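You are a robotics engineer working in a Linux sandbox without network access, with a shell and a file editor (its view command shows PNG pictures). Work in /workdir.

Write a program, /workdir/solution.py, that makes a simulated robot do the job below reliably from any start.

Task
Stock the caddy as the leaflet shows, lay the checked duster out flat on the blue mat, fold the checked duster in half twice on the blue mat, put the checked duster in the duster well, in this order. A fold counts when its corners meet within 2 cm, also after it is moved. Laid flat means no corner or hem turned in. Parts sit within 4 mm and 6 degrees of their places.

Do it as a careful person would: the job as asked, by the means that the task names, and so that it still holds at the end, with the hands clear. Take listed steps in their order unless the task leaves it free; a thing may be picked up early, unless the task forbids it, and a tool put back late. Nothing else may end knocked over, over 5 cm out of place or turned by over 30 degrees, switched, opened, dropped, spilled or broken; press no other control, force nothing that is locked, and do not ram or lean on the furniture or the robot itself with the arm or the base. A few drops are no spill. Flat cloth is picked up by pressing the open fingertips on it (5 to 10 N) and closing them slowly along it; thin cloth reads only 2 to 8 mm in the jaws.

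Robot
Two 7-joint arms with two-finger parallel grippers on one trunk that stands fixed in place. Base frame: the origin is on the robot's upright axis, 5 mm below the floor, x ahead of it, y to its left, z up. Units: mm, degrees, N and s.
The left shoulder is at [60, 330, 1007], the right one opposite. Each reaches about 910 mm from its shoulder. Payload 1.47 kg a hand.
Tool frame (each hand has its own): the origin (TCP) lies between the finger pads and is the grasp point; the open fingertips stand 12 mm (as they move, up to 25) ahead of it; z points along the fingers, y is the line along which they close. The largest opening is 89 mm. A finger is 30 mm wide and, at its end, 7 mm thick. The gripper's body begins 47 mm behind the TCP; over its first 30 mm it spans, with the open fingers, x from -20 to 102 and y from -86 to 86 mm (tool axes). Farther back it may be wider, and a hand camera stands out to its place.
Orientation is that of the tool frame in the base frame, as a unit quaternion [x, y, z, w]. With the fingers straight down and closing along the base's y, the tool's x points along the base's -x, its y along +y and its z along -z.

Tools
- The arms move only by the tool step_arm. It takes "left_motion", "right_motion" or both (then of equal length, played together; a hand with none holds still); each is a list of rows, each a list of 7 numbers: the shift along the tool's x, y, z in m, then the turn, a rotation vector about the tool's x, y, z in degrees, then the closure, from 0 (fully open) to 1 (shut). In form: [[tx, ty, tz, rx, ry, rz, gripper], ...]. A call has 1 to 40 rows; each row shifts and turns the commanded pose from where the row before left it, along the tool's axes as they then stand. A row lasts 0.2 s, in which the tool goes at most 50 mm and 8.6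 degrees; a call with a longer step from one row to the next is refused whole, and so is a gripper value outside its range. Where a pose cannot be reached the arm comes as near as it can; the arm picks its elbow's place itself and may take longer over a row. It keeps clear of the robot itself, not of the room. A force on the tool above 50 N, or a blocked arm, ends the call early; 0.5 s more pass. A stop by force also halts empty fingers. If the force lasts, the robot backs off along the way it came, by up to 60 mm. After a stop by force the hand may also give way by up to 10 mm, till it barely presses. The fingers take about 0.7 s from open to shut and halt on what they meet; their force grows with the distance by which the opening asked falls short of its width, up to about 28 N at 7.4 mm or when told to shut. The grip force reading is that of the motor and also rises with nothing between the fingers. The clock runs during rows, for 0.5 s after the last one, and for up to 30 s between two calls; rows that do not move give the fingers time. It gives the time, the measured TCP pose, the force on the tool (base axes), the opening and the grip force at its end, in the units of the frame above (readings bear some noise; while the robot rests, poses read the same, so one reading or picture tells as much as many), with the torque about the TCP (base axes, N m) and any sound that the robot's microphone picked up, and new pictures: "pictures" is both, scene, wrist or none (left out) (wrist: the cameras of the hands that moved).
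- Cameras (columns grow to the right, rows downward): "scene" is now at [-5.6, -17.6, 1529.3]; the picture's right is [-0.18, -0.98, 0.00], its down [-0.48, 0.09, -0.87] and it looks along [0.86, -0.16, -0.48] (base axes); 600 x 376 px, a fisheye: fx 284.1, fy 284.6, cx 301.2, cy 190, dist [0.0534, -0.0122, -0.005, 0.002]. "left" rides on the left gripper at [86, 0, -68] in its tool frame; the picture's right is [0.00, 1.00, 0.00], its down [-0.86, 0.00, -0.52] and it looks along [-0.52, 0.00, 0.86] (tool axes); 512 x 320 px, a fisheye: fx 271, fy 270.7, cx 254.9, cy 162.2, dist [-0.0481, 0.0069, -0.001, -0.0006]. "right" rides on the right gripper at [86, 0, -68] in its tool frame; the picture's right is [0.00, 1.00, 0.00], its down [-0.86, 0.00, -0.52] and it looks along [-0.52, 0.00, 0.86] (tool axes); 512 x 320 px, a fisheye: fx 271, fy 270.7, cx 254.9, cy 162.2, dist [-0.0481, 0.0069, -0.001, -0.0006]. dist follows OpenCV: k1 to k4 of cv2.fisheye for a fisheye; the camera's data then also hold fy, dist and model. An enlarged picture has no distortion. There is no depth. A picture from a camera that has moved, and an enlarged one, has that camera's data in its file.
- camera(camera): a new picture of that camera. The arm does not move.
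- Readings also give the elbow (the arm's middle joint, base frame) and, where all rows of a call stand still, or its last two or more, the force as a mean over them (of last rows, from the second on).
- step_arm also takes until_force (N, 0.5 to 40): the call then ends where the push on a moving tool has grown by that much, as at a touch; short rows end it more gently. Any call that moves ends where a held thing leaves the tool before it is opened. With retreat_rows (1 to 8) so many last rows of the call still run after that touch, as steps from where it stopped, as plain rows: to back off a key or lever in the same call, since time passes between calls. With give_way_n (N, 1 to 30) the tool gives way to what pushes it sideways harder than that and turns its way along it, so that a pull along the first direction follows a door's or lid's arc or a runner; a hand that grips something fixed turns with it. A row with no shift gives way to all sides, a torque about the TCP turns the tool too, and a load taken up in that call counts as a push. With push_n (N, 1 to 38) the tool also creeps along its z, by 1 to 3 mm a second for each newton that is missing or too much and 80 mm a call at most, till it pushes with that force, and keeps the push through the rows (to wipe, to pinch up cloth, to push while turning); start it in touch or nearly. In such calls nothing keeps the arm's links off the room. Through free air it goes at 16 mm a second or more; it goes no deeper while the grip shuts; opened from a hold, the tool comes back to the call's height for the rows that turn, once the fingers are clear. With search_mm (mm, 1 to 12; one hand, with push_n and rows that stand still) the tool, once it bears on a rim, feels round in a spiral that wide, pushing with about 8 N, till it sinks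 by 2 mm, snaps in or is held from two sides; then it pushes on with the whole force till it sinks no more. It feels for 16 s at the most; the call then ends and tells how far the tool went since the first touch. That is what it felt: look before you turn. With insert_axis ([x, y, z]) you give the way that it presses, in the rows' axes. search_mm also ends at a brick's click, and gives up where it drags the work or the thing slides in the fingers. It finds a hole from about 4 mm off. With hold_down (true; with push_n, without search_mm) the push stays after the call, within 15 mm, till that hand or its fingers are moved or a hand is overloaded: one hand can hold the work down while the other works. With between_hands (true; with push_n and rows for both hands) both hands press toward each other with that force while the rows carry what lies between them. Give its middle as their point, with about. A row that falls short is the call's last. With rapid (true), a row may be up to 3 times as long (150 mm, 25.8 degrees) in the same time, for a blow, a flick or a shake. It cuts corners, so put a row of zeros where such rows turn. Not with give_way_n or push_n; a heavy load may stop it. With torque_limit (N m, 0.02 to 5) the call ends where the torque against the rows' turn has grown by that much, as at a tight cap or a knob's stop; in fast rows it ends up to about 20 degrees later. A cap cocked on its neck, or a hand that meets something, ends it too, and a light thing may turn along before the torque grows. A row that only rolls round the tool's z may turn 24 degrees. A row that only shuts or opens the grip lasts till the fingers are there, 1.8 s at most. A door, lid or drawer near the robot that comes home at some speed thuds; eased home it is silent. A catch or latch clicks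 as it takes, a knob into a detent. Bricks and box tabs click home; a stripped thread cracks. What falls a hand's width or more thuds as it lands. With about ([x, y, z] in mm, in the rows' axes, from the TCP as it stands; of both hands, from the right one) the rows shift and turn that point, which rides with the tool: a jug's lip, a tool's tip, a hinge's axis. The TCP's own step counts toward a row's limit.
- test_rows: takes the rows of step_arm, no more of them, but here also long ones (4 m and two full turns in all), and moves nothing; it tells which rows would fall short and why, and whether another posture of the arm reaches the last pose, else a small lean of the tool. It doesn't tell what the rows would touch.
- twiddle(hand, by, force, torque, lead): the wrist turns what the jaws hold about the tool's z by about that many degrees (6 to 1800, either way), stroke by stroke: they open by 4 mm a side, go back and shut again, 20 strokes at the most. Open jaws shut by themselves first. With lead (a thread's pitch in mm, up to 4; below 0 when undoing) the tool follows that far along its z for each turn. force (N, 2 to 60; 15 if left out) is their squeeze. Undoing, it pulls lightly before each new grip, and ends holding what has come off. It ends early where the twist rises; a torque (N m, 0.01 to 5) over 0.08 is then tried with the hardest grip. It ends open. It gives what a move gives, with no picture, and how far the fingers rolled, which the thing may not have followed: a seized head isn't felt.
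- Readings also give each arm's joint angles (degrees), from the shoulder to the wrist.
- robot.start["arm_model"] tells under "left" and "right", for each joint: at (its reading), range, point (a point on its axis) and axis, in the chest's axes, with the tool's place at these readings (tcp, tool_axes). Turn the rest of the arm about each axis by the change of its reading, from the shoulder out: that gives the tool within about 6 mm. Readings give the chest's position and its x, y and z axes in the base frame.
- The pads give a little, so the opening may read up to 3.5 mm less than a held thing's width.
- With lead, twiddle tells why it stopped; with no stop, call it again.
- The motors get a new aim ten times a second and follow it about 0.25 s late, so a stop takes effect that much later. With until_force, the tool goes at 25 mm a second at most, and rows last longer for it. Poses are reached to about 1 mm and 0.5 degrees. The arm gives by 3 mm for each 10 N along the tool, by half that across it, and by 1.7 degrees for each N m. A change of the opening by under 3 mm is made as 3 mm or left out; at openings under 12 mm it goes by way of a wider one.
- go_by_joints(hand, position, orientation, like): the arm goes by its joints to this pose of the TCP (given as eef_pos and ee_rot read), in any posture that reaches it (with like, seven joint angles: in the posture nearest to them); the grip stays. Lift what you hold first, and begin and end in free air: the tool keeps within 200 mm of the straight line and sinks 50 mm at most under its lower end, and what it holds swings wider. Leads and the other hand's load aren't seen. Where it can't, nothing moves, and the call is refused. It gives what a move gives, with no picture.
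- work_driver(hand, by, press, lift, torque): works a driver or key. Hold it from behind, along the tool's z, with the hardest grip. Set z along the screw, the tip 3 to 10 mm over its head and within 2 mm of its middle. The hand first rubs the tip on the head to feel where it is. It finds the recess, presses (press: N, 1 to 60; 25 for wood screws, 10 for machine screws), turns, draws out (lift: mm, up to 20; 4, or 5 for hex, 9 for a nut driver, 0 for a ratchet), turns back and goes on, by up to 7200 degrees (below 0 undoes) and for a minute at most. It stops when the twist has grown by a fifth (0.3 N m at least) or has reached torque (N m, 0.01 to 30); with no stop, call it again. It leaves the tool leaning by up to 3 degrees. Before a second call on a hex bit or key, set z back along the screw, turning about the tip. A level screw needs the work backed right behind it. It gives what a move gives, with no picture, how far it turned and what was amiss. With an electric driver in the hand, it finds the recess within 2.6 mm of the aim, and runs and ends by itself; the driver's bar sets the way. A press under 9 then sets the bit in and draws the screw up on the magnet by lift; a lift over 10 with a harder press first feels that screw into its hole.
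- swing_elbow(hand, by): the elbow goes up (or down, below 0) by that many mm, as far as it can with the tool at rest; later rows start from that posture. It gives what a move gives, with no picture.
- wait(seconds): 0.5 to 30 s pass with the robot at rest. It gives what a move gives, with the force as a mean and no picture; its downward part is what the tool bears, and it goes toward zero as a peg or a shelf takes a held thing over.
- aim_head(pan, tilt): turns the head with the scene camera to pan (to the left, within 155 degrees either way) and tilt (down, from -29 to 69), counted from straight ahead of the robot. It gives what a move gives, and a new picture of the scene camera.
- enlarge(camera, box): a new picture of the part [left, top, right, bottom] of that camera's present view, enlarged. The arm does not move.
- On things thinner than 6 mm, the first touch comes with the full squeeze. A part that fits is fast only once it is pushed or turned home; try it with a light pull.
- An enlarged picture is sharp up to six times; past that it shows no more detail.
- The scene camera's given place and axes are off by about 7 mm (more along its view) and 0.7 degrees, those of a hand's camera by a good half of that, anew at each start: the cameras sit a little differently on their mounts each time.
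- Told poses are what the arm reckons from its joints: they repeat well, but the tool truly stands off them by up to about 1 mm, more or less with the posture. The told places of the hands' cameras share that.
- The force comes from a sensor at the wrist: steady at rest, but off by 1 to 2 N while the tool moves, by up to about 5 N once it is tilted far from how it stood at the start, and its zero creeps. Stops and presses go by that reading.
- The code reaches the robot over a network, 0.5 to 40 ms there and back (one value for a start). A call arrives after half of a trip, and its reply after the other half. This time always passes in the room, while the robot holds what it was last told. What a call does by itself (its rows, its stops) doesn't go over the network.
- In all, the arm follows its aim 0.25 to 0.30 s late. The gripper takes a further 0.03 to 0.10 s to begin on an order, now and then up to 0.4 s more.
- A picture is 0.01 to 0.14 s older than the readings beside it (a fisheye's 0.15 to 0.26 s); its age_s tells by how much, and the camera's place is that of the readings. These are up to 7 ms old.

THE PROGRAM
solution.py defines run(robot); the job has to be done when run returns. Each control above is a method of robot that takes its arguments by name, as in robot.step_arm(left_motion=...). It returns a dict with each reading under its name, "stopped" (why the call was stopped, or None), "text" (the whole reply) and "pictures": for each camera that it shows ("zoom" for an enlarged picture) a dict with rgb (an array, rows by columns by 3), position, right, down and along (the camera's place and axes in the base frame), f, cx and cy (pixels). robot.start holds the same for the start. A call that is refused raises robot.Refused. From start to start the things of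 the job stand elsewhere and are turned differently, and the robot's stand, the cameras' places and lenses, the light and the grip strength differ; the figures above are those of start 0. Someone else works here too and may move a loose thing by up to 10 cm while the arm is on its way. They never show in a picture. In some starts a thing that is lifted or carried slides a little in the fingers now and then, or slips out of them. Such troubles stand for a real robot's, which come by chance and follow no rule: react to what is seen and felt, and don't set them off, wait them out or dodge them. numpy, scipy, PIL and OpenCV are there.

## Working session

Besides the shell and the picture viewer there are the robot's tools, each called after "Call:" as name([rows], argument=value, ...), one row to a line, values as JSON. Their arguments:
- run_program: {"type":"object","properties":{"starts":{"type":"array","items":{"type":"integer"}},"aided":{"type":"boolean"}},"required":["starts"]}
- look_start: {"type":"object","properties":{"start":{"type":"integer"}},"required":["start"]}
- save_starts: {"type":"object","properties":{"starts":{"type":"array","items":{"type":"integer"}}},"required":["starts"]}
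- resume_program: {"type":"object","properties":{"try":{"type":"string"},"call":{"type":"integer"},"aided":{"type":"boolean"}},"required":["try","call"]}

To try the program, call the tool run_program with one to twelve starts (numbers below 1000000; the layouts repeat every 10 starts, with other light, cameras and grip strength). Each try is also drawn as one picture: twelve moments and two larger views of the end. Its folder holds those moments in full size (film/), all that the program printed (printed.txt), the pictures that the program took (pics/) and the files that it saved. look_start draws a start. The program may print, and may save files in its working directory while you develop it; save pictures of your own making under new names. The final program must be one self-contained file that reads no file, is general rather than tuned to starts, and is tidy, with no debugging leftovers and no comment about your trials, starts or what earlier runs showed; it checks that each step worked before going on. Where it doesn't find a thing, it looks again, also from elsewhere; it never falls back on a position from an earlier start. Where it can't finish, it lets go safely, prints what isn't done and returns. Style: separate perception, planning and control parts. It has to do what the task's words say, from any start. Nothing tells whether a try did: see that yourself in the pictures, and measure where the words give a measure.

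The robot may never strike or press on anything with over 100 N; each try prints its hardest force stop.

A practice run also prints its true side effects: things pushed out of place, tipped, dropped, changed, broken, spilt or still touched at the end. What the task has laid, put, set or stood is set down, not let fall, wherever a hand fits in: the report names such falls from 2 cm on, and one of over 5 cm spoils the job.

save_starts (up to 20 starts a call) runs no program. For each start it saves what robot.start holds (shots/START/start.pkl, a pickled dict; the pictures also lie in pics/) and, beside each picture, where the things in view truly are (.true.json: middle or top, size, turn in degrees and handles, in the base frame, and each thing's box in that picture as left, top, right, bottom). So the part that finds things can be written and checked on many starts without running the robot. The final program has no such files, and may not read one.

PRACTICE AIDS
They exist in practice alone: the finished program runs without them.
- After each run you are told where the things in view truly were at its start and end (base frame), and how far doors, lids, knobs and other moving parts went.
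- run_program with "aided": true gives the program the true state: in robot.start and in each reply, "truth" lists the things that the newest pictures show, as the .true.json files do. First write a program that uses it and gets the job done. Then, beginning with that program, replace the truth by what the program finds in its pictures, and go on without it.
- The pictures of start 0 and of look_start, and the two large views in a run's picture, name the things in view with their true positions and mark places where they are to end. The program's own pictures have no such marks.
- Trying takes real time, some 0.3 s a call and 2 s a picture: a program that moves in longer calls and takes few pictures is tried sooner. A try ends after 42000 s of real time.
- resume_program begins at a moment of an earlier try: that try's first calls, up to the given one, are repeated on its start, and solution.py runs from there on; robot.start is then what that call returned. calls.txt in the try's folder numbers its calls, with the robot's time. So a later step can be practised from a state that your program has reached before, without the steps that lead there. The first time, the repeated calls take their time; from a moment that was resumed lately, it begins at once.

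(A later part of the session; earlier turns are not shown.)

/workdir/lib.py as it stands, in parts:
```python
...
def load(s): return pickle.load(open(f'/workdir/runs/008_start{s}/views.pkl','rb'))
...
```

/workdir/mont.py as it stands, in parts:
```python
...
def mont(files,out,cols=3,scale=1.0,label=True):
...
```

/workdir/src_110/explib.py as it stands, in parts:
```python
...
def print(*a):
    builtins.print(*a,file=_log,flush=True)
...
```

Call:
run_program(starts=[170,171,172,173,174,175,176,177,178,179,181,183])

```text
start 170: the program ran to its end; ended at 1517 s after 734 calls; force stops 0; side effects: none; picture: runs/111_start170/film.png
truly, at the start (base frame, mm): chalk carton middle [568.0, 447.0, 799.0], turned -89.0 degrees; chalk carton middle [570.0, 359.0, 799.0], turned -89.0 degrees; chalk carton middle [572.0, 271.0, 799.0], turned -89.0 degrees; chalk carton middle [574.0, 183.0, 799.0], turned -89.0 degrees; board rubber middle [586.0, -2.0, 774.0], turned 9.0 degrees; chalk holder middle [730.0, 17.0, 808.0], turned -89.0 degrees; checked duster middle [722.0, -270.0, 763.0], its own corners [[716.0, -217.0, 746.0], [643.0, -245.0, 762.0], [757.0, -409.0, 746.0], [777.0, -230.0, 748.0]], 25% lying open; blue mat top [723.0, -257.0, 745.0], turned -89.0 degrees; duster well top [747.0, 172.0, 761.0], turned -89.0 degrees
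truly, at the end (base frame, mm): chalk carton middle [767.0, 387.0, 804.0], turned -89.0 degrees; chalk carton middle [662.0, 385.0, 804.0], turned -89.0 degrees; chalk carton middle [819.0, 388.0, 804.0], turned -89.0 degrees; chalk carton middle [715.0, 385.0, 804.0], turned -89.0 degrees; board rubber middle [789.0, 310.0, 779.0], turned 91.0 degrees; chalk holder middle [676.0, 308.0, 815.0], turned -59.0 degrees; checked duster middle [749.0, 172.0, 766.0], its own corners [[824.0, 235.0, 766.0], [824.0, 234.0, 764.0], [820.0, 235.0, 769.0], [819.0, 235.0, 767.0]], 25% lying open; blue mat top [723.0, -257.0, 745.0], turned -89.0 degrees; duster well top [747.0, 172.0, 761.0], turned -89.0 degrees

start 171: the program ran to its end; ended at 1173 s after 569 calls; force stops 0; side effects: none; picture: runs/111_start171/film.png
truly, at the start (base frame, mm): chalk carton middle [597.0, 462.0, 785.0], turned -95.0 degrees; chalk carton middle [589.0, 375.0, 785.0], turned -95.0 degrees; chalk carton middle [581.0, 287.0, 785.0], turned -95.0 degrees; chalk carton middle [573.0, 200.0, 785.0], turned -95.0 degrees; board rubber middle [565.0, 11.0, 761.0], turned 162.0 degrees; chalk holder middle [710.0, 16.0, 795.0], turned -95.0 degrees; checked duster middle [660.0, -279.0, 747.0], its own corners [[650.0, -219.0, 733.0], [578.0, -249.0, 738.0], [689.0, -395.0, 733.0], [711.0, -234.0, 734.0]], 30% lying open; blue mat top [672.0, -255.0, 732.0], turned -95.0 degrees; duster well top [744.0, 169.0, 748.0], turned -95.0 degrees; caddy kit board middle [703.0, 244.0, 749.0], turned -95.0 degrees; blackboard caddy middle [750.0, 240.0, 760.0], turned -95.0 degrees
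truly, at the end (base frame, mm): chalk carton middle [787.0, 381.0, 790.0], turned -95.0 degrees; chalk carton middle [685.0, 390.0, 790.0], turned -95.0 degrees; chalk carton middle [840.0, 375.0, 790.0], turned -95.0 degrees; chalk carton middle [736.0, 385.0, 790.0], turned -96.0 degrees; board rubber middle [802.0, 302.0, 766.0], turned -95.0 degrees; chalk holder middle [689.0, 311.0, 802.0], turned -83.0 degrees; checked duster middle [756.0, 168.0, 755.0], its own corners [[829.0, 233.0, 756.0], [825.0, 232.0, 758.0], [823.0, 235.0, 757.0], [820.0, 233.0, 748.0]], 25% lying open; blue mat top [672.0, -255.0, 732.0], turned -95.0 degrees; duster well top [744.0, 169.0, 748.0], turned -95.0 degrees

start 172: the program ran to its end; ended at 1378 s after 678 calls; force stops 0; side effects: none; picture: runs/111_start172/film.png
truly, at the start (base frame, mm): chalk carton middle [508.0, 498.0, 799.0], turned -104.0 degrees; chalk carton middle [542.0, 382.0, 799.0], turned -88.0 degrees; chalk carton middle [544.0, 294.0, 799.0], turned -88.0 degrees; chalk carton middle [547.0, 206.0, 799.0], turned -88.0 degrees; board rubber middle [548.0, -2.0, 773.0], turned -35.0 degrees; chalk holder middle [704.0, 40.0, 809.0], turned -88.0 degrees; checked duster middle [769.0, -246.0, 761.0], its own corners [[739.0, -202.0, 747.0], [676.0, -229.0, 758.0], [813.0, -377.0, 747.0], [809.0, -207.0, 748.0]], 30% lying open; blue mat top [699.0, -234.0, 746.0], turned -88.0 degrees; duster well top [720.0, 196.0, 762.0], turned -88.0 degrees; caddy kit board middle [670.0, 265.0, 763.0], turned -88.0 degrees; blackboard caddy middle [718.0, 267.0, 774.0], turned -88.0 degrees
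truly, at the end (base frame, mm): chalk carton middle [739.0, 411.0, 804.0], turned -88.0 degrees; chalk carton middle [635.0, 408.0, 804.0], turned -88.0 degrees; chalk carton middle [791.0, 412.0, 804.0], turned -89.0 degrees; chalk carton middle [687.0, 410.0, 804.0], turned -89.0 degrees; board rubber middle [761.0, 334.0, 780.0], turned -88.0 degrees; chalk holder middle [649.0, 331.0, 816.0], turned -58.0 degrees; checked duster middle [718.0, 196.0, 767.0], its own corners [[791.0, 256.0, 773.0], [794.0, 256.0, 768.0], [795.0, 255.0, 769.0], [796.0, 258.0, 770.0]], 26% lying open; blue mat top [699.0, -234.0, 746.0], turned -88.0 degrees; duster well top [720.0, 196.0, 762.0], turned -88.0 degrees

start 173: the program ran to its end; ended at 867 s after 421 calls; force stops 0; side effects: none; picture: runs/111_start173/film.png
truly, at the start (base frame, mm): chalk carton middle [529.0, 475.0, 798.0], turned -88.0 degrees; chalk carton middle [532.0, 387.0, 798.0], turned -88.0 degrees; chalk carton middle [534.0, 299.0, 798.0], turned -88.0 degrees; chalk carton middle [537.0, 211.0, 798.0], turned -88.0 degrees; board rubber middle [542.0, 24.0, 774.0], turned 115.0 degrees; chalk holder middle [695.0, 46.0, 808.0], turned -88.0 degrees; checked duster middle [754.0, -223.0, 763.0], its own corners [[735.0, -167.0, 745.0], [668.0, -229.0, 761.0], [812.0, -297.0, 745.0], [815.0, -184.0, 745.0]], 24% lying open; blue mat top [691.0, -228.0, 745.0], turned -88.0 degrees; duster well top [711.0, 202.0, 761.0], turned -88.0 degrees; caddy kit board middle [660.0, 271.0, 762.0], turned -88.0 degrees; blackboard caddy middle [708.0, 273.0, 773.0], turned -88.0 degrees
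truly, at the end (base frame, mm): chalk carton middle [728.0, 416.0, 803.0], turned -88.0 degrees; chalk carton middle [624.0, 414.0, 803.0], turned -88.0 degrees; chalk carton middle [780.0, 418.0, 803.0], turned -89.0 degrees; chalk carton middle [677.0, 414.0, 803.0], turned -88.0 degrees; board rubber middle [751.0, 340.0, 779.0], turned 91.0 degrees; chalk holder middle [638.0, 337.0, 815.0], turned -58.0 degrees; checked duster middle [718.0, 201.0, 765.0], its own corners [[788.0, 262.0, 768.0], [778.0, 264.0, 761.0], [780.0, 263.0, 763.0], [791.0, 251.0, 761.0]], 25% lying open; blue mat top [691.0, -228.0, 745.0], turned -88.0 degrees; duster well top [711.0, 202.0, 761.0], turned -88.0 degrees

start 174: the program ran to its end; ended at 1414 s after 678 calls; force stops 0; side effects: none; picture: runs/111_start174/film.png
truly, at the start (base frame, mm): chalk carton middle [520.0, 564.0, 801.0], turned 79.0 degrees; chalk carton middle [562.0, 450.0, 801.0], turned -90.0 degrees; chalk carton middle [553.0, 174.0, 801.0], turned 165.0 degrees; chalk carton middle [562.0, 274.0, 801.0], turned -90.0 degrees; board rubber middle [627.0, 75.0, 776.0], turned 177.0 degrees; chalk holder middle [716.0, 105.0, 810.0], turned -90.0 degrees; checked duster middle [763.0, -196.0, 764.0], its own corners [[747.0, -145.0, 748.0], [671.0, -176.0, 763.0], [807.0, -312.0, 748.0], [799.0, -149.0, 753.0]], 29% lying open; blue mat top [704.0, -169.0, 747.0], turned -90.0 degrees; duster well top [736.0, 260.0, 763.0], turned -90.0 degrees; caddy kit board middle [687.0, 331.0, 765.0], turned -90.0 degrees
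truly, at the end (base frame, mm): chalk carton middle [759.0, 475.0, 806.0], turned 90.0 degrees; chalk carton middle [654.0, 473.0, 806.0], turned -90.0 degrees; chalk carton middle [811.0, 475.0, 806.0], turned -90.0 degrees; chalk carton middle [707.0, 474.0, 806.0], turned -90.0 degrees; board rubber middle [780.0, 397.0, 781.0], turned -89.0 degrees; chalk holder middle [667.0, 397.0, 817.0], turned -75.0 degrees; checked duster middle [743.0, 258.0, 770.0], its own corners [[814.0, 318.0, 772.0], [813.0, 329.0, 772.0], [804.0, 331.0, 774.0], [814.0, 319.0, 764.0]], 26% lying open; blue mat top [704.0, -169.0, 747.0], turned -90.0 degrees; duster well top [736.0, 260.0, 763.0], turned -90.0 degrees

start 175: the program ran to its end; ended at 1048 s after 496 calls; force stops 0; side effects: none; picture: runs/111_start175/film.png
truly, at the start (base frame, mm): chalk carton middle [503.0, 570.0, 793.0], turned -85.0 degrees; chalk carton middle [510.0, 482.0, 793.0], turned -85.0 degrees; chalk carton middle [518.0, 395.0, 793.0], turned -85.0 degrees; chalk carton middle [525.0, 307.0, 793.0], turned -85.0 degrees; board rubber middle [534.0, 188.0, 768.0], turned 5.0 degrees; chalk holder middle [691.0, 150.0, 802.0], turned -85.0 degrees; checked duster middle [763.0, -131.0, 754.0], its own corners [[708.0, -100.0, 740.0], [682.0, -174.0, 755.0], [863.0, -171.0, 740.0], [773.0, -61.0, 740.0]], 29% lying open; blue mat top [700.0, -124.0, 739.0], turned -85.0 degrees; duster well top [698.0, 306.0, 755.0], turned -85.0 degrees; caddy kit board middle [645.0, 373.0, 757.0], turned -85.0 degrees; blackboard caddy middle [693.0, 377.0, 768.0], turned -85.0 degrees
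truly, at the end (base frame, mm): chalk carton middle [706.0, 521.0, 798.0], turned -85.0 degrees; chalk carton middle [601.0, 513.0, 798.0], turned -85.0 degrees; chalk carton middle [757.0, 526.0, 798.0], turned -86.0 degrees; chalk carton middle [654.0, 518.0, 798.0], turned -86.0 degrees; board rubber middle [732.0, 446.0, 773.0], turned 95.0 degrees; chalk holder middle [619.0, 437.0, 809.0], turned -114.0 degrees; checked duster middle [703.0, 305.0, 760.0], its own corners [[771.0, 379.0, 768.0], [770.0, 369.0, 769.0], [765.0, 371.0, 756.0], [759.0, 367.0, 758.0]], 25% lying open; blue mat top [700.0, -124.0, 739.0], turned -85.0 degrees; duster well top [698.0, 306.0, 755.0], turned -85.0 degrees; blackboard caddy middle [693.0, 377.0, 768.0], turned -85.0 degrees; caddy kit board middle [645.0, 373.0, 757.0], turned -85.0 degrees

start 176: the program ran to its end; ended at 1333 s after 622 calls; force stops 0; side effects: none; picture: runs/111_start176/film.png
truly, at the start (base frame, mm): chalk carton middle [547.0, 401.0, 787.0], turned -88.0 degrees; chalk carton middle [550.0, 313.0, 787.0], turned -88.0 degrees; chalk carton middle [553.0, 225.0, 787.0], turned -88.0 degrees; chalk carton middle [556.0, 137.0, 787.0], turned -88.0 degrees; board rubber middle [547.0, 33.0, 762.0], turned -35.0 degrees; chalk holder middle [715.0, -28.0, 796.0], turned -88.0 degrees; checked duster middle [699.0, -289.0, 749.0], its own corners [[682.0, -230.0, 734.0], [615.0, -273.0, 743.0], [727.0, -416.0, 734.0], [758.0, -246.0, 736.0]], 30% lying open; blue mat top [711.0, -302.0, 733.0], turned -88.0 degrees; duster well top [730.0, 128.0, 749.0], turned -88.0 degrees; caddy kit board middle [679.0, 197.0, 751.0], turned -88.0 degrees; blackboard caddy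 middle [727.0, 199.0, 762.0], turned -88.0 degrees
truly, at the end (base frame, mm): chalk carton middle [748.0, 343.0, 792.0], turned -88.0 degrees; chalk carton middle [644.0, 339.0, 792.0], turned -88.0 degrees; chalk carton middle [800.0, 344.0, 792.0], turned -88.0 degrees; chalk carton middle [696.0, 340.0, 792.0], turned -88.0 degrees; board rubber middle [771.0, 266.0, 767.0], turned -88.0 degrees; chalk holder middle [658.0, 262.0, 803.0], turned -71.0 degrees; checked duster middle [737.0, 132.0, 756.0], its own corners [[800.0, 200.0, 756.0], [791.0, 191.0, 754.0], [799.0, 200.0, 758.0], [803.0, 203.0, 757.0]], 26% lying open; blue mat top [711.0, -302.0, 733.0], turned -88.0 degrees; duster well top [730.0, 128.0, 749.0], turned -88.0 degrees

start 177: the program ran to its end; ended at 1104 s after 515 calls; force stops 0; side effects: none; picture: runs/111_start177/film.png
truly, at the start (base frame, mm): chalk carton middle [525.0, 593.0, 785.0], turned -86.0 degrees; chalk carton middle [531.0, 505.0, 785.0], turned -86.0 degrees; chalk carton middle [538.0, 418.0, 785.0], turned -86.0 degrees; chalk carton middle [557.0, 206.0, 785.0], turned 16.0 degrees; board rubber middle [623.0, 126.0, 758.0], turned 132.0 degrees; chalk holder middle [710.0, 172.0, 795.0], turned -86.0 degrees; checked duster middle [705.0, -111.0, 749.0], its own corners [[679.0, -59.0, 733.0], [618.0, -80.0, 740.0], [744.0, -180.0, 733.0], [738.0, -51.0, 739.0]], 26% lying open; blue mat top [719.0, -102.0, 732.0], turned -86.0 degrees; duster well top [719.0, 328.0, 748.0], turned -86.0 degrees; caddy kit board middle [665.0, 395.0, 749.0], turned -86.0 degrees; blackboard caddy middle [713.0, 399.0, 760.0], turned -86.0 degrees
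truly, at the end (base frame, mm): chalk carton middle [725.0, 544.0, 790.0], turned -85.0 degrees; chalk carton middle [622.0, 535.0, 790.0], turned -85.0 degrees; chalk carton middle [778.0, 548.0, 790.0], turned -85.0 degrees; chalk carton middle [674.0, 540.0, 790.0], turned 94.0 degrees; board rubber middle [752.0, 469.0, 766.0], turned 95.0 degrees; chalk holder middle [640.0, 460.0, 802.0], turned -60.0 degrees; checked duster middle [723.0, 329.0, 752.0], its own corners [[777.0, 395.0, 749.0], [786.0, 396.0, 752.0], [788.0, 398.0, 750.0], [789.0, 397.0, 749.0]], 25% lying open; blue mat top [719.0, -102.0, 732.0], turned -86.0 degrees; duster well top [718.0, 328.0, 748.0], turned -85.0 degrees; blackboard caddy middle [713.0, 399.0, 760.0], turned -85.0 degrees; caddy kit board middle [665.0, 395.0, 749.0], turned -86.0 degrees

start 178: the program ran to its end; ended at 1695 s after 748 calls; force stops 0; side effects: none; picture: runs/111_start178/film.png
truly, at the start (base frame, mm): chalk carton middle [549.0, 411.0, 797.0], turned -90.0 degrees; chalk carton middle [549.0, 323.0, 797.0], turned -90.0 degrees; chalk carton middle [548.0, 235.0, 797.0], turned -90.0 degrees; chalk carton middle [617.0, -106.0, 756.0], turned -18.0 degrees; board rubber middle [535.0, 66.0, 773.0], turned -162.0 degrees; chalk holder middle [699.0, -24.0, 807.0], turned -90.0 degrees; checked duster middle [716.0, -341.0, 760.0], its own corners [[682.0, -305.0, 744.0], [632.0, -352.0, 758.0], [804.0, -436.0, 744.0], [738.0, -284.0, 747.0]], 26% lying open; blue mat top [684.0, -298.0, 744.0], turned -90.0 degrees; duster well top [720.0, 131.0, 760.0], turned -90.0 degrees; caddy kit board middle [673.0, 202.0, 761.0], turned -90.0 degrees
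truly, at the end (base frame, mm): chalk carton middle [746.0, 345.0, 802.0], turned -91.0 degrees; chalk carton middle [642.0, 346.0, 802.0], turned -90.0 degrees; chalk carton middle [798.0, 346.0, 802.0], turned -91.0 degrees; chalk carton middle [694.0, 346.0, 802.0], turned -90.0 degrees; board rubber middle [766.0, 269.0, 778.0], turned -90.0 degrees; chalk holder middle [653.0, 269.0, 814.0], turned -61.0 degrees; checked duster middle [723.0, 131.0, 766.0], its own corners [[796.0, 196.0, 769.0], [795.0, 195.0, 763.0], [797.0, 195.0, 761.0], [794.0, 189.0, 772.0]], 25% lying open; blue mat top [684.0, -298.0, 744.0], turned -90.0 degrees; duster well top [720.0, 132.0, 760.0], turned -90.0 degrees

start 179: the program ran to its end; ended at 1258 s after 595 calls; force stops 1, the hardest at 74 N; side effects: none; picture: runs/111_start179/film.png
truly, at the start (base frame, mm): chalk carton middle [485.0, 726.0, 747.0], turned 35.0 degrees; chalk carton middle [528.0, 544.0, 789.0], turned -86.0 degrees; chalk carton middle [535.0, 456.0, 789.0], turned -86.0 degrees; chalk carton middle [541.0, 368.0, 789.0], turned -86.0 degrees; board rubber middle [581.0, 165.0, 762.0], turned 116.0 degrees; chalk holder middle [707.0, 210.0, 798.0], turned -86.0 degrees; checked duster middle [790.0, -103.0, 752.0], its own corners [[773.0, -45.0, 736.0], [697.0, -81.0, 742.0], [850.0, -187.0, 736.0], [838.0, -42.0, 736.0]], 30% lying open; blue mat top [714.0, -64.0, 735.0], turned -86.0 degrees; duster well top [715.0, 366.0, 751.0], turned -86.0 degrees; caddy kit board middle [662.0, 434.0, 753.0], turned -86.0 degrees; blackboard caddy middle [710.0, 437.0, 764.0], turned -86.0 degrees
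truly, at the end (base frame, mm): chalk carton middle [724.0, 583.0, 794.0], turned -86.0 degrees; chalk carton middle [620.0, 574.0, 794.0], turned -86.0 degrees; chalk carton middle [776.0, 586.0, 794.0], turned -86.0 degrees; chalk carton middle [672.0, 578.0, 794.0], turned -86.0 degrees; board rubber middle [751.0, 506.0, 769.0], turned 94.0 degrees; chalk holder middle [638.0, 499.0, 805.0], turned -54.0 degrees; checked duster middle [719.0, 368.0, 756.0], its own corners [[785.0, 435.0, 763.0], [788.0, 437.0, 756.0], [788.0, 437.0, 754.0], [784.0, 436.0, 752.0]], 26% lying open; blue mat top [714.0, -64.0, 735.0], turned -86.0 degrees; duster well top [715.0, 367.0, 751.0], turned -86.0 degrees; caddy kit board middle [662.0, 434.0, 753.0], turned -86.0 degrees; blackboard caddy middle [710.0, 437.0, 764.0], turned -86.0 degrees

start 181: the program ran to its end; ended at 1515 s after 711 calls; force stops 0; side effects: none; picture: runs/111_start181/film.png
truly, at the start (base frame, mm): chalk carton middle [597.0, 463.0, 785.0], turned -95.0 degrees; chalk carton middle [589.0, 375.0, 785.0], turned -95.0 degrees; chalk carton middle [581.0, 287.0, 785.0], turned -95.0 degrees; chalk carton middle [573.0, 200.0, 785.0], turned -95.0 degrees; board rubber middle [565.0, 12.0, 761.0], turned 162.0 degrees; chalk holder middle [710.0, 16.0, 795.0], turned -95.0 degrees; checked duster middle [660.0, -279.0, 747.0], its own corners [[650.0, -219.0, 733.0], [578.0, -249.0, 738.0], [689.0, -395.0, 733.0], [711.0, -234.0, 734.0]], 30% lying open; blue mat top [672.0, -255.0, 732.0], turned -95.0 degrees; duster well top [744.0, 169.0, 748.0], turned -95.0 degrees
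truly, at the end (base frame, mm): chalk carton middle [787.0, 380.0, 790.0], turned -95.0 degrees; chalk carton middle [684.0, 389.0, 790.0], turned -95.0 degrees; chalk carton middle [839.0, 375.0, 790.0], turned -96.0 degrees; chalk carton middle [735.0, 384.0, 790.0], turned -96.0 degrees; board rubber middle [801.0, 301.0, 766.0], turned -95.0 degrees; chalk holder middle [689.0, 311.0, 802.0], turned -75.0 degrees; checked duster middle [746.0, 166.0, 754.0], its own corners [[829.0, 213.0, 751.0], [824.0, 221.0, 754.0], [826.0, 227.0, 760.0], [820.0, 225.0, 763.0]], 26% lying open; blue mat top [672.0, -255.0, 732.0], turned -95.0 degrees; duster well top [744.0, 168.0, 748.0], turned -95.0 degrees

start 183: the program ran to its end; ended at 3588 s after 1731 calls; force stops 0; side effects: none; picture: runs/111_start183/film.png
truly, at the start (base frame, mm): chalk carton middle [529.0, 475.0, 798.0], turned -88.0 degrees; chalk carton middle [532.0, 387.0, 798.0], turned -88.0 degrees; chalk carton middle [534.0, 299.0, 798.0], turned -88.0 degrees; chalk carton middle [537.0, 211.0, 798.0], turned -88.0 degrees; board rubber middle [542.0, 24.0, 774.0], turned 115.0 degrees; chalk holder middle [695.0, 46.0, 808.0], turned -88.0 degrees; checked duster middle [754.0, -223.0, 763.0], its own corners [[735.0, -167.0, 745.0], [668.0, -229.0, 761.0], [812.0, -297.0, 745.0], [815.0, -184.0, 745.0]], 24% lying open; blue mat top [691.0, -228.0, 745.0], turned -88.0 degrees; duster well top [711.0, 202.0, 761.0], turned -88.0 degrees; caddy kit board middle [660.0, 271.0, 762.0], turned -88.0 degrees; blackboard caddy middle [708.0, 273.0, 773.0], turned -88.0 degrees
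truly, at the end (base frame, mm): chalk carton middle [730.0, 393.0, 804.0], turned -88.0 degrees; chalk carton middle [626.0, 390.0, 804.0], turned -88.0 degrees; chalk carton middle [781.0, 395.0, 804.0], turned -88.0 degrees; chalk carton middle [678.0, 392.0, 804.0], turned -88.0 degrees; board rubber middle [752.0, 317.0, 780.0], turned 92.0 degrees; chalk holder middle [640.0, 313.0, 816.0], turned -61.0 degrees; checked duster middle [720.0, 201.0, 771.0], its own corners [[780.0, 281.0, 770.0], [786.0, 273.0, 767.0], [782.0, 270.0, 768.0], [776.0, 277.0, 775.0]], 26% lying open; blue mat top [691.0, -228.0, 745.0], turned -88.0 degrees; duster well top [712.0, 178.0, 764.0], turned -88.0 degrees
```

```bash
cd /workdir; cp solution.py old/final_111.py; cp -r src src_111; ls runs/111_start179 runs/111_start179/film; ls runs/111_start179/pics | head -8; ls runs/111_start179/pics | wc -l; cat runs/111_*/printed.txt; head -60 runs/111_start179/calls.txt | tr '\n' ';'; cat pick.py
```

```text
runs/111_start179:
calls.txt
film
film.png
pics
printed.txt
solution.py

runs/111_start179/film:
00_0s.png
01_38s.png
02_85s.png
03_149s.png
04_214s.png
05_296s.png
06_414s.png
07_572s.png
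08_748s.png
09_923s.png
10_1081s.png
11_1258s.png
000_left.json
000_left.png
000_right.json
000_right.png
000_scene.json
000_scene.png
004_scene.json
004_scene.png
276
1 5.6 s step_arm;2 7.2 s go_by_joints;3 8.3 s aim_head;4 8.3 s enlarge;5 12.5 s step_arm;6 12.5 s enlarge;7 12.6 s enlarge;8 17.2 s step_arm;9 17.2 s enlarge;10 17.3 s enlarge;11 21.9 s step_arm;12 21.9 s enlarge;13 22.1 s enlarge;14 25.9 s step_arm;15 25.9 s enlarge;16 26.0 s enlarge;17 31.8 s step_arm;18 33.3 s go_by_joints;19 33.4 s enlarge;20 33.5 s enlarge;21 35.0 s step_arm;22 35.0 s enlarge;23 37.6 s enlarge;24 38.5 s enlarge;25 56.8 s enlarge;26 59.3 s step_arm;27 59.3 s enlarge;28 62.6 s step_arm;29 67.3 s step_arm;30 69.1 s step_arm;31 70.7 s step_arm;32 74.8 s step_arm;33 74.8 s enlarge;34 76.9 s step_arm;35 80.2 s step_arm;36 81.8 s step_arm;37 83.4 s step_arm;38 85.3 s step_arm;39 88.5 s step_arm;40 88.5 s enlarge;41 89.9 s enlarge;42 90.7 s enlarge;43 93.3 s enlarge;44 96.1 s step_arm;45 96.1 s enlarge;46 100.7 s step_arm;47 107.5 s step_arm;48 109.8 s step_arm;49 111.3 s step_arm;50 117.9 s step_arm;51 117.9 s enlarge;52 119.9 s step_arm;53 123.7 s step_arm;54 125.4 s step_arm;55 126.9 s step_arm;56 128.1 s step_arm;57 132.4 s step_arm;58 132.5 s enlarge;59 133.2 s enlarge;60 133.6 s enlarge;"""pick.py size cols run:n,n,n[:crop] ..."""
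from lib import *
size,cols=int(sys.argv[1]),int(sys.argv[2]); ims=[]
for a in sys.argv[3:]:
    r,ns=a.split(':')
    for n in ns.split(','):
        if not os.path.exists(f'runs/{r}/v{int(n.rstrip("z")):03d}.pkl'): continue
        z=n.endswith('z'); v=lv(r,int(n.rstrip('z'))); im=bright(v.img).copy(); K=tk(v)
        for k,c in zip(K,((0,255,0),(255,0,255),(0,255,255),(255,255,255))): cv2.circle(im,tuple(int(a) for a in np.clip(v.project(k),-99,999)),2 if z else 3,c,-1)
        if z:
            t=[t for t in v.d['truth'] if t['name']=='checked duster'][0]; u=v.project(np.array(t['centre'])); h=int(max(np.abs(v.project(np.array(t['corners']))-u).max()*1.25,70)); im=cv2.getRectSubPix(im,(2*h,2*h),tuple(map(float,u)))
        im=cv2.resize(im,(size,size),interpolation=cv2.INTER_AREA); cv2.putText(im,f"{r.split('start')[-1]}:{n} {v.d['tag']}",(2,12),0,.42,(255,0,255),1); ims.append(im)
mont(ims,'/workdir/tmp/a.png',cols)
```

View /workdir/runs/111_start183/film.png

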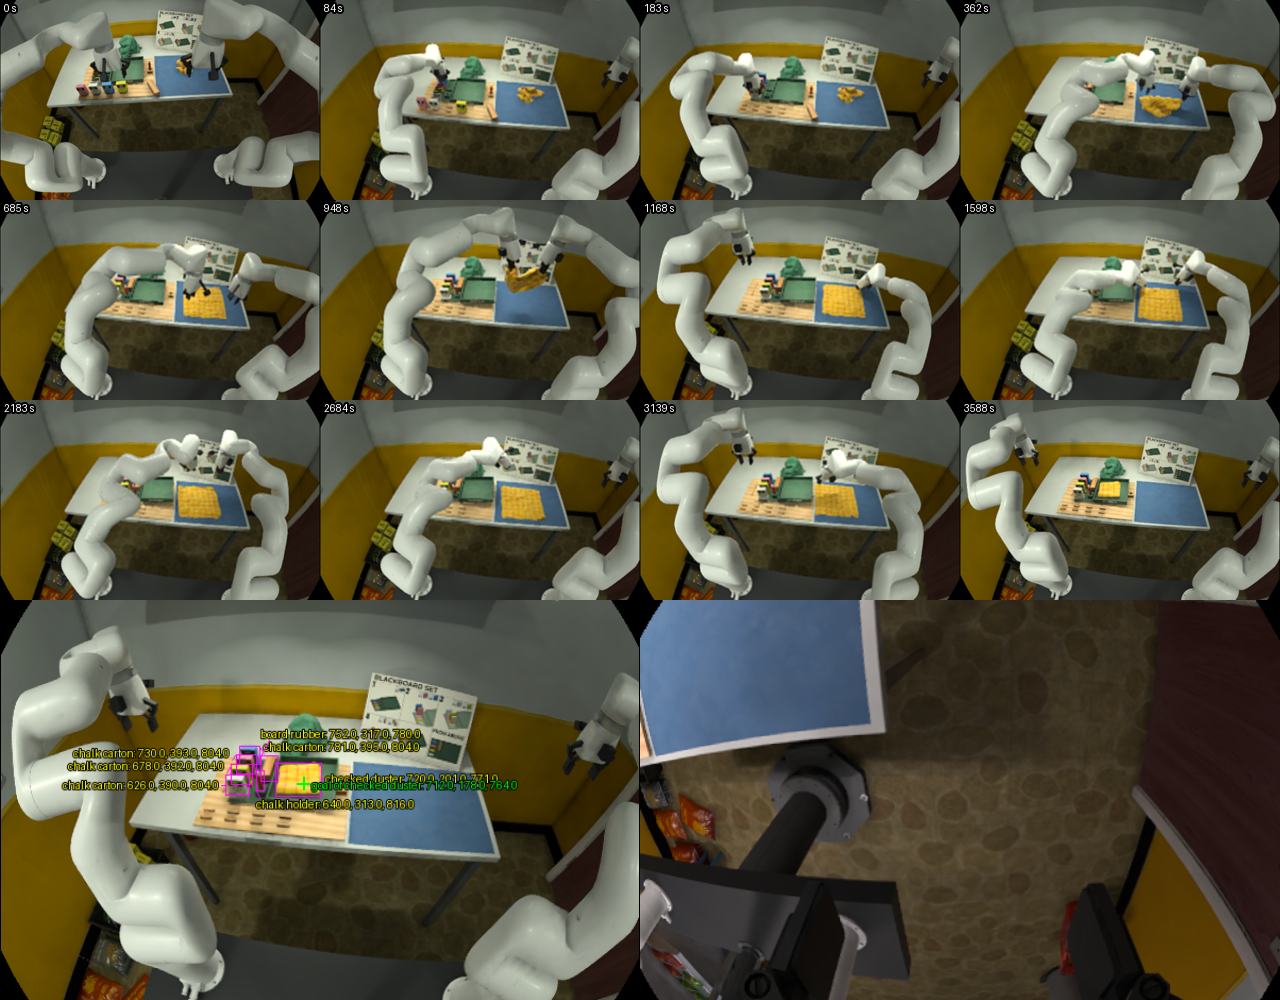

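```bash
cd /workdir; ls runs/111_start183/pics/*scene.png | sed 's/.*\///; s/_scene.png//' | sort -n | tr '\n' ' '; echo; cat runs/111_start183/pics/004_scene.json; echo; ls runs/111_start183/pics/*.png | sed 's/.*\///; s/.png//' | sort -n | tail -22 | tr '\n' ' '; cat src/p90_site.py; cat mont.py
```

```text
000 005 

1710_zoom 1712_zoom 1714_zoom 1723_zoom 1725_zoom 1727_zoom 1729_zoom 1731_zoom 1743_zoom 1749_zoom 1759_zoom 1761_zoom 1771_zoom 1773_zoom 1775_zoom 1784_zoom 1786_zoom 1788_zoom 1790_zoom 1792_zoom 1806_zoom 1808_zoom 

# ======================================================================================
# The job: finding the workplace
# ======================================================================================

WORK_AHEAD = vec(700, 150, 755)


class Site:
    """The robot with its workplace: where the caddy and the mat are, and how the cameras sit."""

    def __init__(self, robot):
        self.arms = Arms(robot)
        self.cameras = Cameras(robot, self.arms)
        self.caddy = self.mat = None
        self.parts = {}

    def obstacles(self, without=None):
        """The boxes of the caddy, its board and the parts as last seen."""
        return ([box.placed(self.caddy) for box in CADDY + BOARD]
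                + [part.box(pose) for part, pose in self.parts.items() if part is not without])

    def relief(self, more=(), without=None, margin=4):
        return Relief(self.mat, [*self.obstacles(without), *more], margin)

    def follow_caddy(self, view):
        """Takes note if the caddy has been shifted."""
        hidden_by = [part.box(pose) for part, pose in self.parts.items()]
        frame, support = fit_model(view, self.caddy, CADDY_RIMS, (5, 3, 2), (10, 10, 0.01, 2), hidden_by)
        log("caddy", frame.p - self.caddy.p, frame.yaw - self.caddy.yaw, support)  # DEV
        if support < 0.5:
            guess = match_model(view, CADDY_MODEL, self.caddy, (290, 400), (0,), range(-30, 31, 2))
            frame, support = fit_model(view, guess, CADDY_RIMS, (8, 5, 3, 2), (30, 30, 0.01, 5), hidden_by)
        if support > 0.5 and norm(frame(CADDY[0].corners()) - self.caddy(CADDY[0].corners())).max() > 1.5:
            self.caddy = frame

    def survey(self):
        self.arms.park(PARKED)
        for pan, tilt in ((8, 48), (25, 44), (-12, 44)):
            self.cameras.aim_head(pan, tilt)
            view = self.cameras.look("scene", turn_z(pan - 8) @ WORK_AHEAD, 650)
            around, yaws = Pose(WORK_AHEAD), range(-20, 21, 2)
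            self.caddy = match_model(view, CADDY_MODEL, around, (400, 800), (0,), yaws)
            self.mat = match_model(view, MAT_MODEL, around.shifted(TABLE_LEVEL * UP), (400, 900), (0,), yaws)
            if self.calibrate_hands() and self.calibrate_head():
                return
        raise Trouble("the caddy and the mat were not found")

    def calibrate_hands(self):
        """The left camera looks at the caddy and the right one at the mat, each from four sides."""
        frames = {"left": self.caddy * Pose([0, 130, 0]), "right": self.mat * Pose([0, 0, 65])}
        views = {hand: [] for hand in HANDS}
        for at, yaw, lean in (((-70, -30, 200), -80, (10, -12)), ((-180, 0, 210), 0, (58, 0)),
                              ((-70, 30, 200), 80, (10, 12)), ((-60, 0, 200), 0, (25, 0))):
            self.arms.move({hand: within_reach(hand, frames[hand] * tool_pose(at, yaw, lean)) for hand in HANDS},
                           settle=3)
            for hand in HANDS:
                views[hand].append(self.cameras.look(hand, frames[hand].p, 300))
        supports = self.fit_hands(views)
        log("hands", supports, self.cameras.mounts, off_truth(self.caddy, "duster well"), off_truth(self.mat, "blue mat"))  # DEV
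        self.arms.park(PARKED)
        return min(supports) > 0.55

    def fit_hands(self, views):
        mounts = self.cameras.mounts
        mounts["left"], self.caddy, first = calibrate(views["left"], CADDY_MODEL, self.caddy, 24)
        level = Pose([*self.mat.p[:2], self.caddy.p[2] + TABLE_LEVEL], self.mat.R)
        mounts["right"], self.mat, second = calibrate(views["right"], MAT_MODEL, level, 0)
        return first, second

    def calibrate_head(self):
        """Finds the head camera's mounting error from the caddy and the mat, whose places are known by now."""
        views = [self.cameras.look("scene", self.caddy([0, 70, 0]), 270), self.cameras.look("scene", self.mat.p, 320)]
        self.cameras.mounts["scene"], support = fit_mount(views, (CADDY_MODEL, MAT_MODEL), (self.caddy, self.mat))
        log("head", support, self.cameras.mounts["scene"])  # DEV
        return support > 0.55
import sys, numpy as np
from PIL import Image, ImageDraw
def mont(files,out,cols=3,scale=1.0,label=True):
    ims=[Image.open(f).convert('RGB') if isinstance(f,str) else Image.fromarray(f) for f in files]
    ims=[i.resize((int(i.width*scale),int(i.height*scale)),Image.LANCZOS) for i in ims]
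    w=max(i.width for i in ims);h=max(i.height for i in ims)
    cols=min(cols,len(ims))
    M=Image.new('RGB',(w*cols,h*((len(ims)+cols-1)//cols)))
    for k,i in enumerate(ims):
        if label and isinstance(files[k],str): ImageDraw.Draw(i).text((2,2),files[k].split('/')[-1][:-4],fill=(255,0,255))
        M.paste(i,(w*(k%cols),h*(k//cols)))
    M.save(out)
if __name__=='__main__':
    mont(sys.argv[4:],sys.argv[1],int(sys.argv[2]),float(sys.argv[3]))cat: runs/111_start183/pics/004_scene.json: No such file or directory
```

```bash
cd /workdir; cat runs/111_start183/pics/1710_zoom.json; echo; cat > tmp/fp.py <<'E'
import glob,json,sys,numpy as np
sys.path.insert(0,'/workdir')
from mont import mont
def zooms(run):
    out=[]
    for f in sorted(glob.glob(f'/workdir/runs/{run}/pics/*_zoom.json'),key=lambda f:int(f.split('/')[-1].split('_')[0])):
        j=json.load(open(f)); out.append((f[:-5]+'.png',j))
    return out
def heads(run): return [f for f,j in zooms(run) if j['position'][2]>1400]
if __name__=='__main__':
    H=heads(sys.argv[1]); print(len(H),[int(f.split('/')[-1].split('_')[0]) for f in H])
E
python3 tmp/fp.py 111_start183
```

```text
{"position": [-18.6, 11.8, 1498.7], "right": [0.14, -0.9901, 0.0], "down": [-0.7364, -0.1042, -0.6685], "along": [0.6619, 0.0936, -0.7437], "f": 943.8, "cx": -46.1, "cy": 292.0, "age_s": 0.236}
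91 [6, 25, 26, 29, 30, 32, 54, 55, 56, 75, 76, 77, 97, 98, 99, 117, 118, 119, 137, 138, 158, 160, 162, 175, 193, 205, 222, 254, 276, 302, 357, 396, 433, 435, 449, 460, 469, 480, 496, 526, 556, 592, 614, 625, 642, 664, 684, 706, 726, 794, 840, 870, 890, 958, 979, 988, 1024, 1035, 1052, 1073, 1103, 1128, 1167, 1188, 1209, 1259, 1270, 1277, 1299, 1319, 1358, 1402, 1452, 1461, 1515, 1560, 1596, 1605, 1643, 1665, 1686, 1692, 1700, 1710, 1723, 1743, 1749, 1759, 1771, 1784, 1808]
```

```bash
cd /workdir; python3 - <<'E'
exec(open('tmp/fp.py').read().split("if __name__")[0])
H=heads('111_start183')[22:]
from PIL import Image
print(Image.open(H[0]).size)
mont(H,'tmp/a.png',10,160/Image.open(H[0]).size[0])
E
```

```text
(600, 600)
```

View /workdir/tmp/a.png

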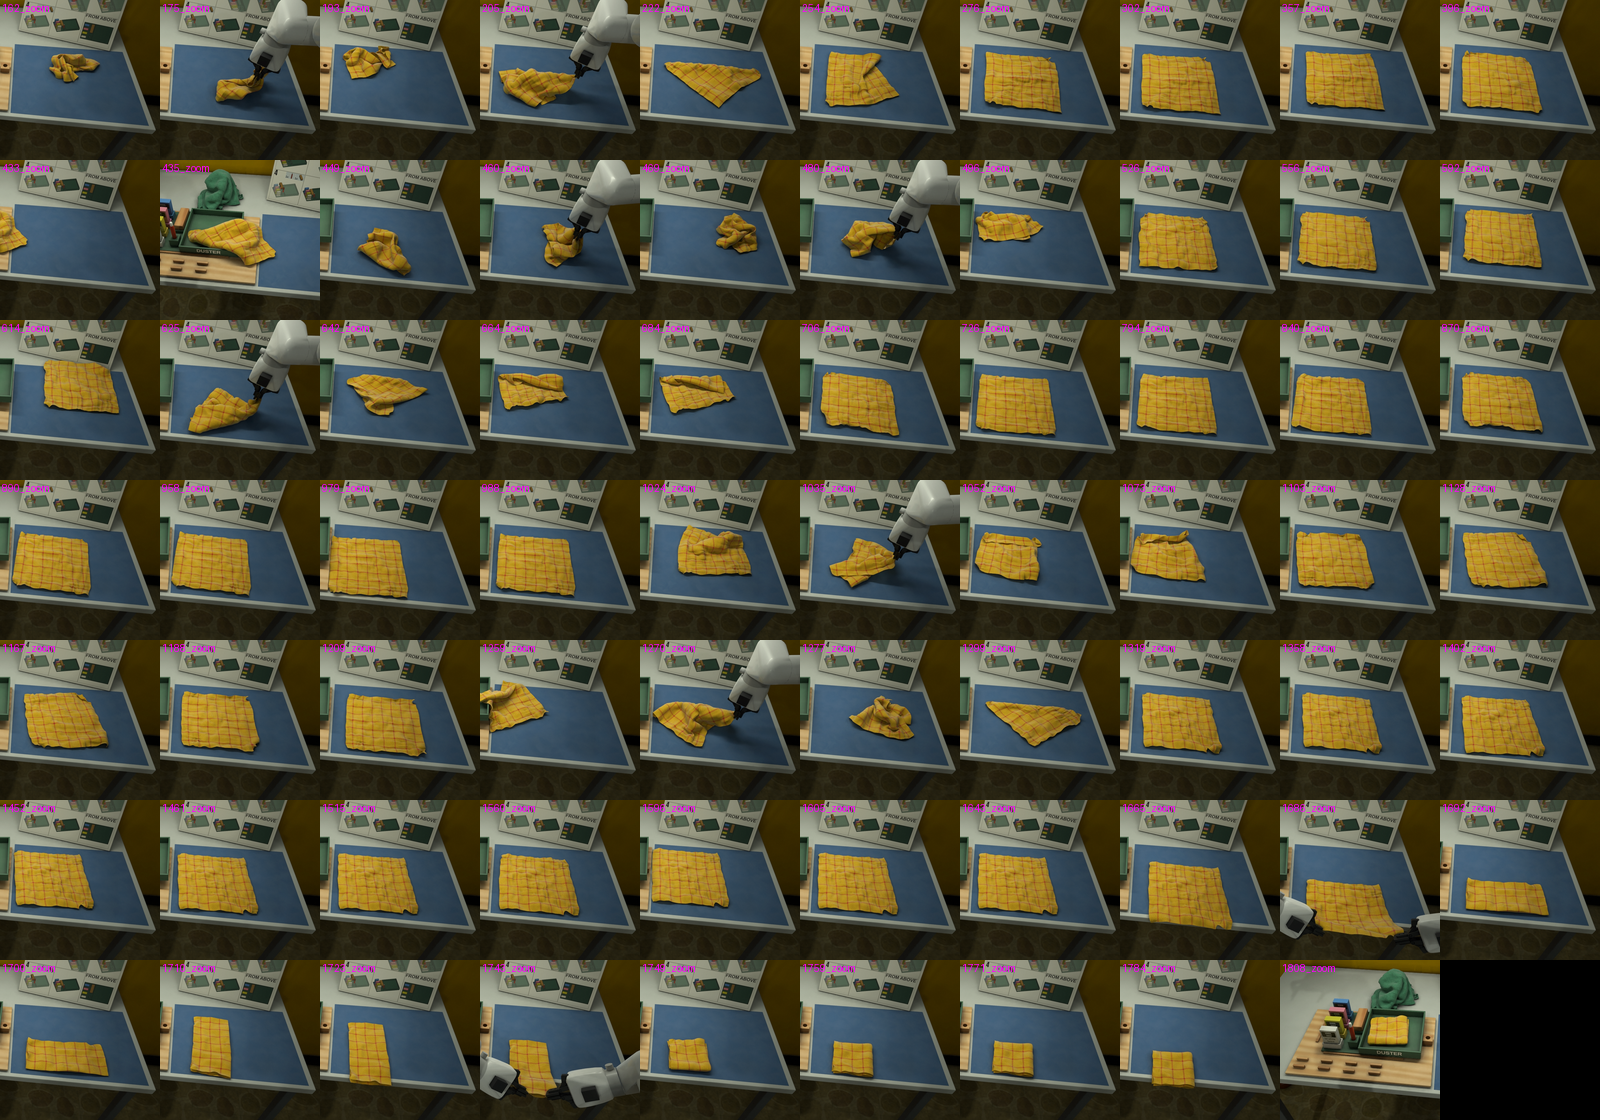

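```bash
cd /workdir; python3 - <<'E'
exec(open('tmp/fp.py').read().split("if __name__")[0])
H=heads('111_start179')
print([int(f.split('/')[-1].split('_')[0]) for f in H])
from PIL import Image
H=[f for f,j in zooms('111_start179') if j['position'][2]>1400 and j['f']<1100][2:]
mont(H,'tmp/a.png',8,190/600)
E
awk '{printf "%s:%.1f%s ", $1, $2-t, substr($4,1,1); t=$2}' runs/111_start179/calls.txt | sed 's/\([0-9]\)s /\1 /g' | cut -c1-3400
```

```text
[5, 23, 24, 26, 27, 29, 30, 51, 52, 53, 55, 75, 76, 77, 97, 98, 99, 117, 118, 119, 136, 137, 138, 156, 157, 174, 177, 179, 193, 209, 238, 250, 266, 288, 318, 373, 413, 443, 483, 506, 527, 533, 541, 551, 564, 586, 592, 602, 614, 628, 651]
1:5.6 2:1.6g 3:1.1a 4:0.0e 5:4.2 6:0.0e 7:0.1e 8:4.6 9:0.0e 10:0.1e 11:4.6 12:0.0e 13:0.2e 14:3.8 15:0.0e 16:0.1e 17:5.8 18:1.5g 19:0.1e 20:0.1e 21:1.5 22:0.0e 23:2.6e 24:0.9e 25:18.3e 26:2.5 27:0.0e 28:3.3 29:4.7 30:1.8 31:1.6 32:4.1 33:0.0e 34:2.1 35:3.3 36:1.6 37:1.6 38:1.9 39:3.2 40:0.0e 41:1.4e 42:0.8e 43:2.6e 44:2.8 45:0.0e 46:4.6 47:6.8 48:2.3 49:1.5 50:6.6 51:0.0e 52:2.0 53:3.8 54:1.7 55:1.5 56:1.2 57:4.3 58:0.1e 59:0.7e 60:0.4e 61:3.6 62:0.0e 63:4.2 64:4.8 65:2.7 66:1.5 67:4.2 68:0.0e 69:2.1 70:1.8 71:4.4 72:1.7 73:1.5 74:1.4 75:2.2 76:0.0e 77:0.7e 78:1.1e 79:2.7 80:0.0e 81:2.6 82:5.0 83:2.7 84:1.6 85:3.9 86:0.0e 87:2.1 88:3.3 89:1.8 90:1.6 91:1.3 92:1.9 93:0.0e 94:0.7e 95:1.2e 96:2.2 97:0.0e 98:2.9 99:4.9 100:2.7 101:1.6 102:2.4 103:0.0e 104:2.0 105:3.6 106:1.7 107:1.5 108:2.0 109:2.7 110:0.1e 111:0.6e 112:1.1e 113:3.5 114:0.0e 115:4.2 116:5.6 117:1.5 118:1.6 119:5.4 120:0.0e 121:2.0 122:2.4 123:1.9 124:1.6 125:1.3 126:2.3 127:0.0e 128:1.2e 129:3.5 130:0.0e 131:2.2 132:4.2 133:2.1 134:1.6 135:4.2 136:0.0e 137:2.4 138:3.9 139:1.7 140:1.6 141:1.1 142:2.0 143:0.0e 144:2.7 145:1.3g 146:0.0e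 147:1.3 148:0.0e 149:4.1 150:1.6 151:0.0e 152:1.8 153:1.4 154:4.0 155:2.2 156:1.0 157:6.0 158:3.9 159:1.2 160:0.0e 161:3.1 162:1.6 163:0.0e 164:1.8 165:1.6 166:4.0 167:0.9 168:4.1 169:2.0 170:6.5 171:0.9 172:1.4 173:2.1 174:4.4 175:0.0e 176:4.8 177:1.5 178:0.0e 179:1.9 180:1.4 181:3.4 182:1.0 183:1.1 184:1.0 185:1.7 186:0.0e 187:1.9 188:1.6 189:3.7 190:1.0 191:0.0e 192:2.2 193:7.0 194:6.1 195:1.0 196:1.5 197:2.2 198:1.7 199:2.3 200:4.0 201:0.0e 202:3.9 203:1.6 204:0.0e 205:1.8 206:1.7 207:3.9 208:1.0 209:6.1 210:4.0 211:1.1 212:0.1e 213:3.3 214:1.5 215:0.1e 216:1.8 217:1.6 218:3.9 219:1.0 220:4.4 221:4.2 222:6.4 223:1.0 224:1.5 225:1.5 226:3.4 227:0.0e 228:4.6 229:1.6 230:0.0e 231:1.8 232:1.6 233:4.0 234:0.9 235:0.1e 236:1.8 237:1.6 238:3.3 239:1.2 240:6.8 241:2.2 242:6.6 243:1.6 244:1.3 245:1.5 246:4.2 247:0.0e 248:4.5 249:1.6 250:0.0e 251:1.8 252:1.6 253:3.4 254:0.9 255:1.2 256:0.9 257:1.8 258:0.0e 259:1.9 260:1.7 261:3.7 262:1.0 263:0.0e 264:1.8 265:1.7 266:3.4 267:0.9 268:6.1 269:3.2 270:6.7 271:0.9 272:1.5 273:1.6 274:4.2 275:0.0e 276:3.3 277:0.0e 278:2.6 279:0.0e 280:3.7 281:0.0e 282:2.6 283:0.1e 284:3.6 285:1.6 286:1.7 287:1.7 288:4.8 289:1.0 290:1.5 291:1.9 292:0.0e 293:2.9 294:1.6 295:2.7 296:2.4 297:1.5 298:3.8 299:1.6 300:1.7 301:1.4 302:4.8 303:1.0 304:1.3 305:2.0 306:0.0e 307:2.3 308:1.5 309:2.8 310:2.4 311:1.5 312:4.3 313:1.5 314:1.8 315:1.6 316:4.8 317:0.9 318:1.5 319:4.2 320:0.0e 321:4.6 322:1.5 323:2.8 324:2.4 325:1.3 326:4.2 327:0.0e 328:3.3 329:0.0e 330:2.6 331:0.0e 332:3.7 333:0.0e 334:2.6 335:0.0e 336:2.9 337:1.6 338:1.7 339:1.5 340:4.8 341:0.9 342:1.5 343:2.2 344:0.0e 345:2.3 346:1.5 347:2.8 348:2.3 349:1.6 350:4.2 351:1.5 352:1.8 353:1.5 354:4.8 355:0.9 356:1.4 357:4.2 358:0.0e 359:4.3 360:1.6 361:2.7 362:2.4 363:1.4 364:4.1 365:0.0e 366:3.3 367:0.0e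 368:2.6 369:0.0e 370:3.7 371:0.0e 372:2.6 373:0.1e 374:4.7 375:1.5 376:0.0e 377:1.9 378:1.7 379:3.3 380:1.0 381:0.0e 382:1.9 383:1.5 384:3.3 385:1.0 386:6.9 387:3.6 388:6.7 389:1.8 390:1.4 391:1.5 392:3.9 393:0.1e 394:3.2 395:0.0e 396:2.7 397:0.0e 398:3.6 399:0.0e 400:4.3 401:0.0e 402:3.1 403:1.5 404:1.8 405:1.5 406:4.7 407:1.0 408:1.4 409:2.1 410:0.0e 411:2.9 412:1.6 413:2.7 414:2.4 415:1.4 416:3.5 417:1.6 418:1.8 419:1.5 420:4.7 421:1.0 422:1.3 423:2.0 424:0.0e 425:2.1 426:1.
```

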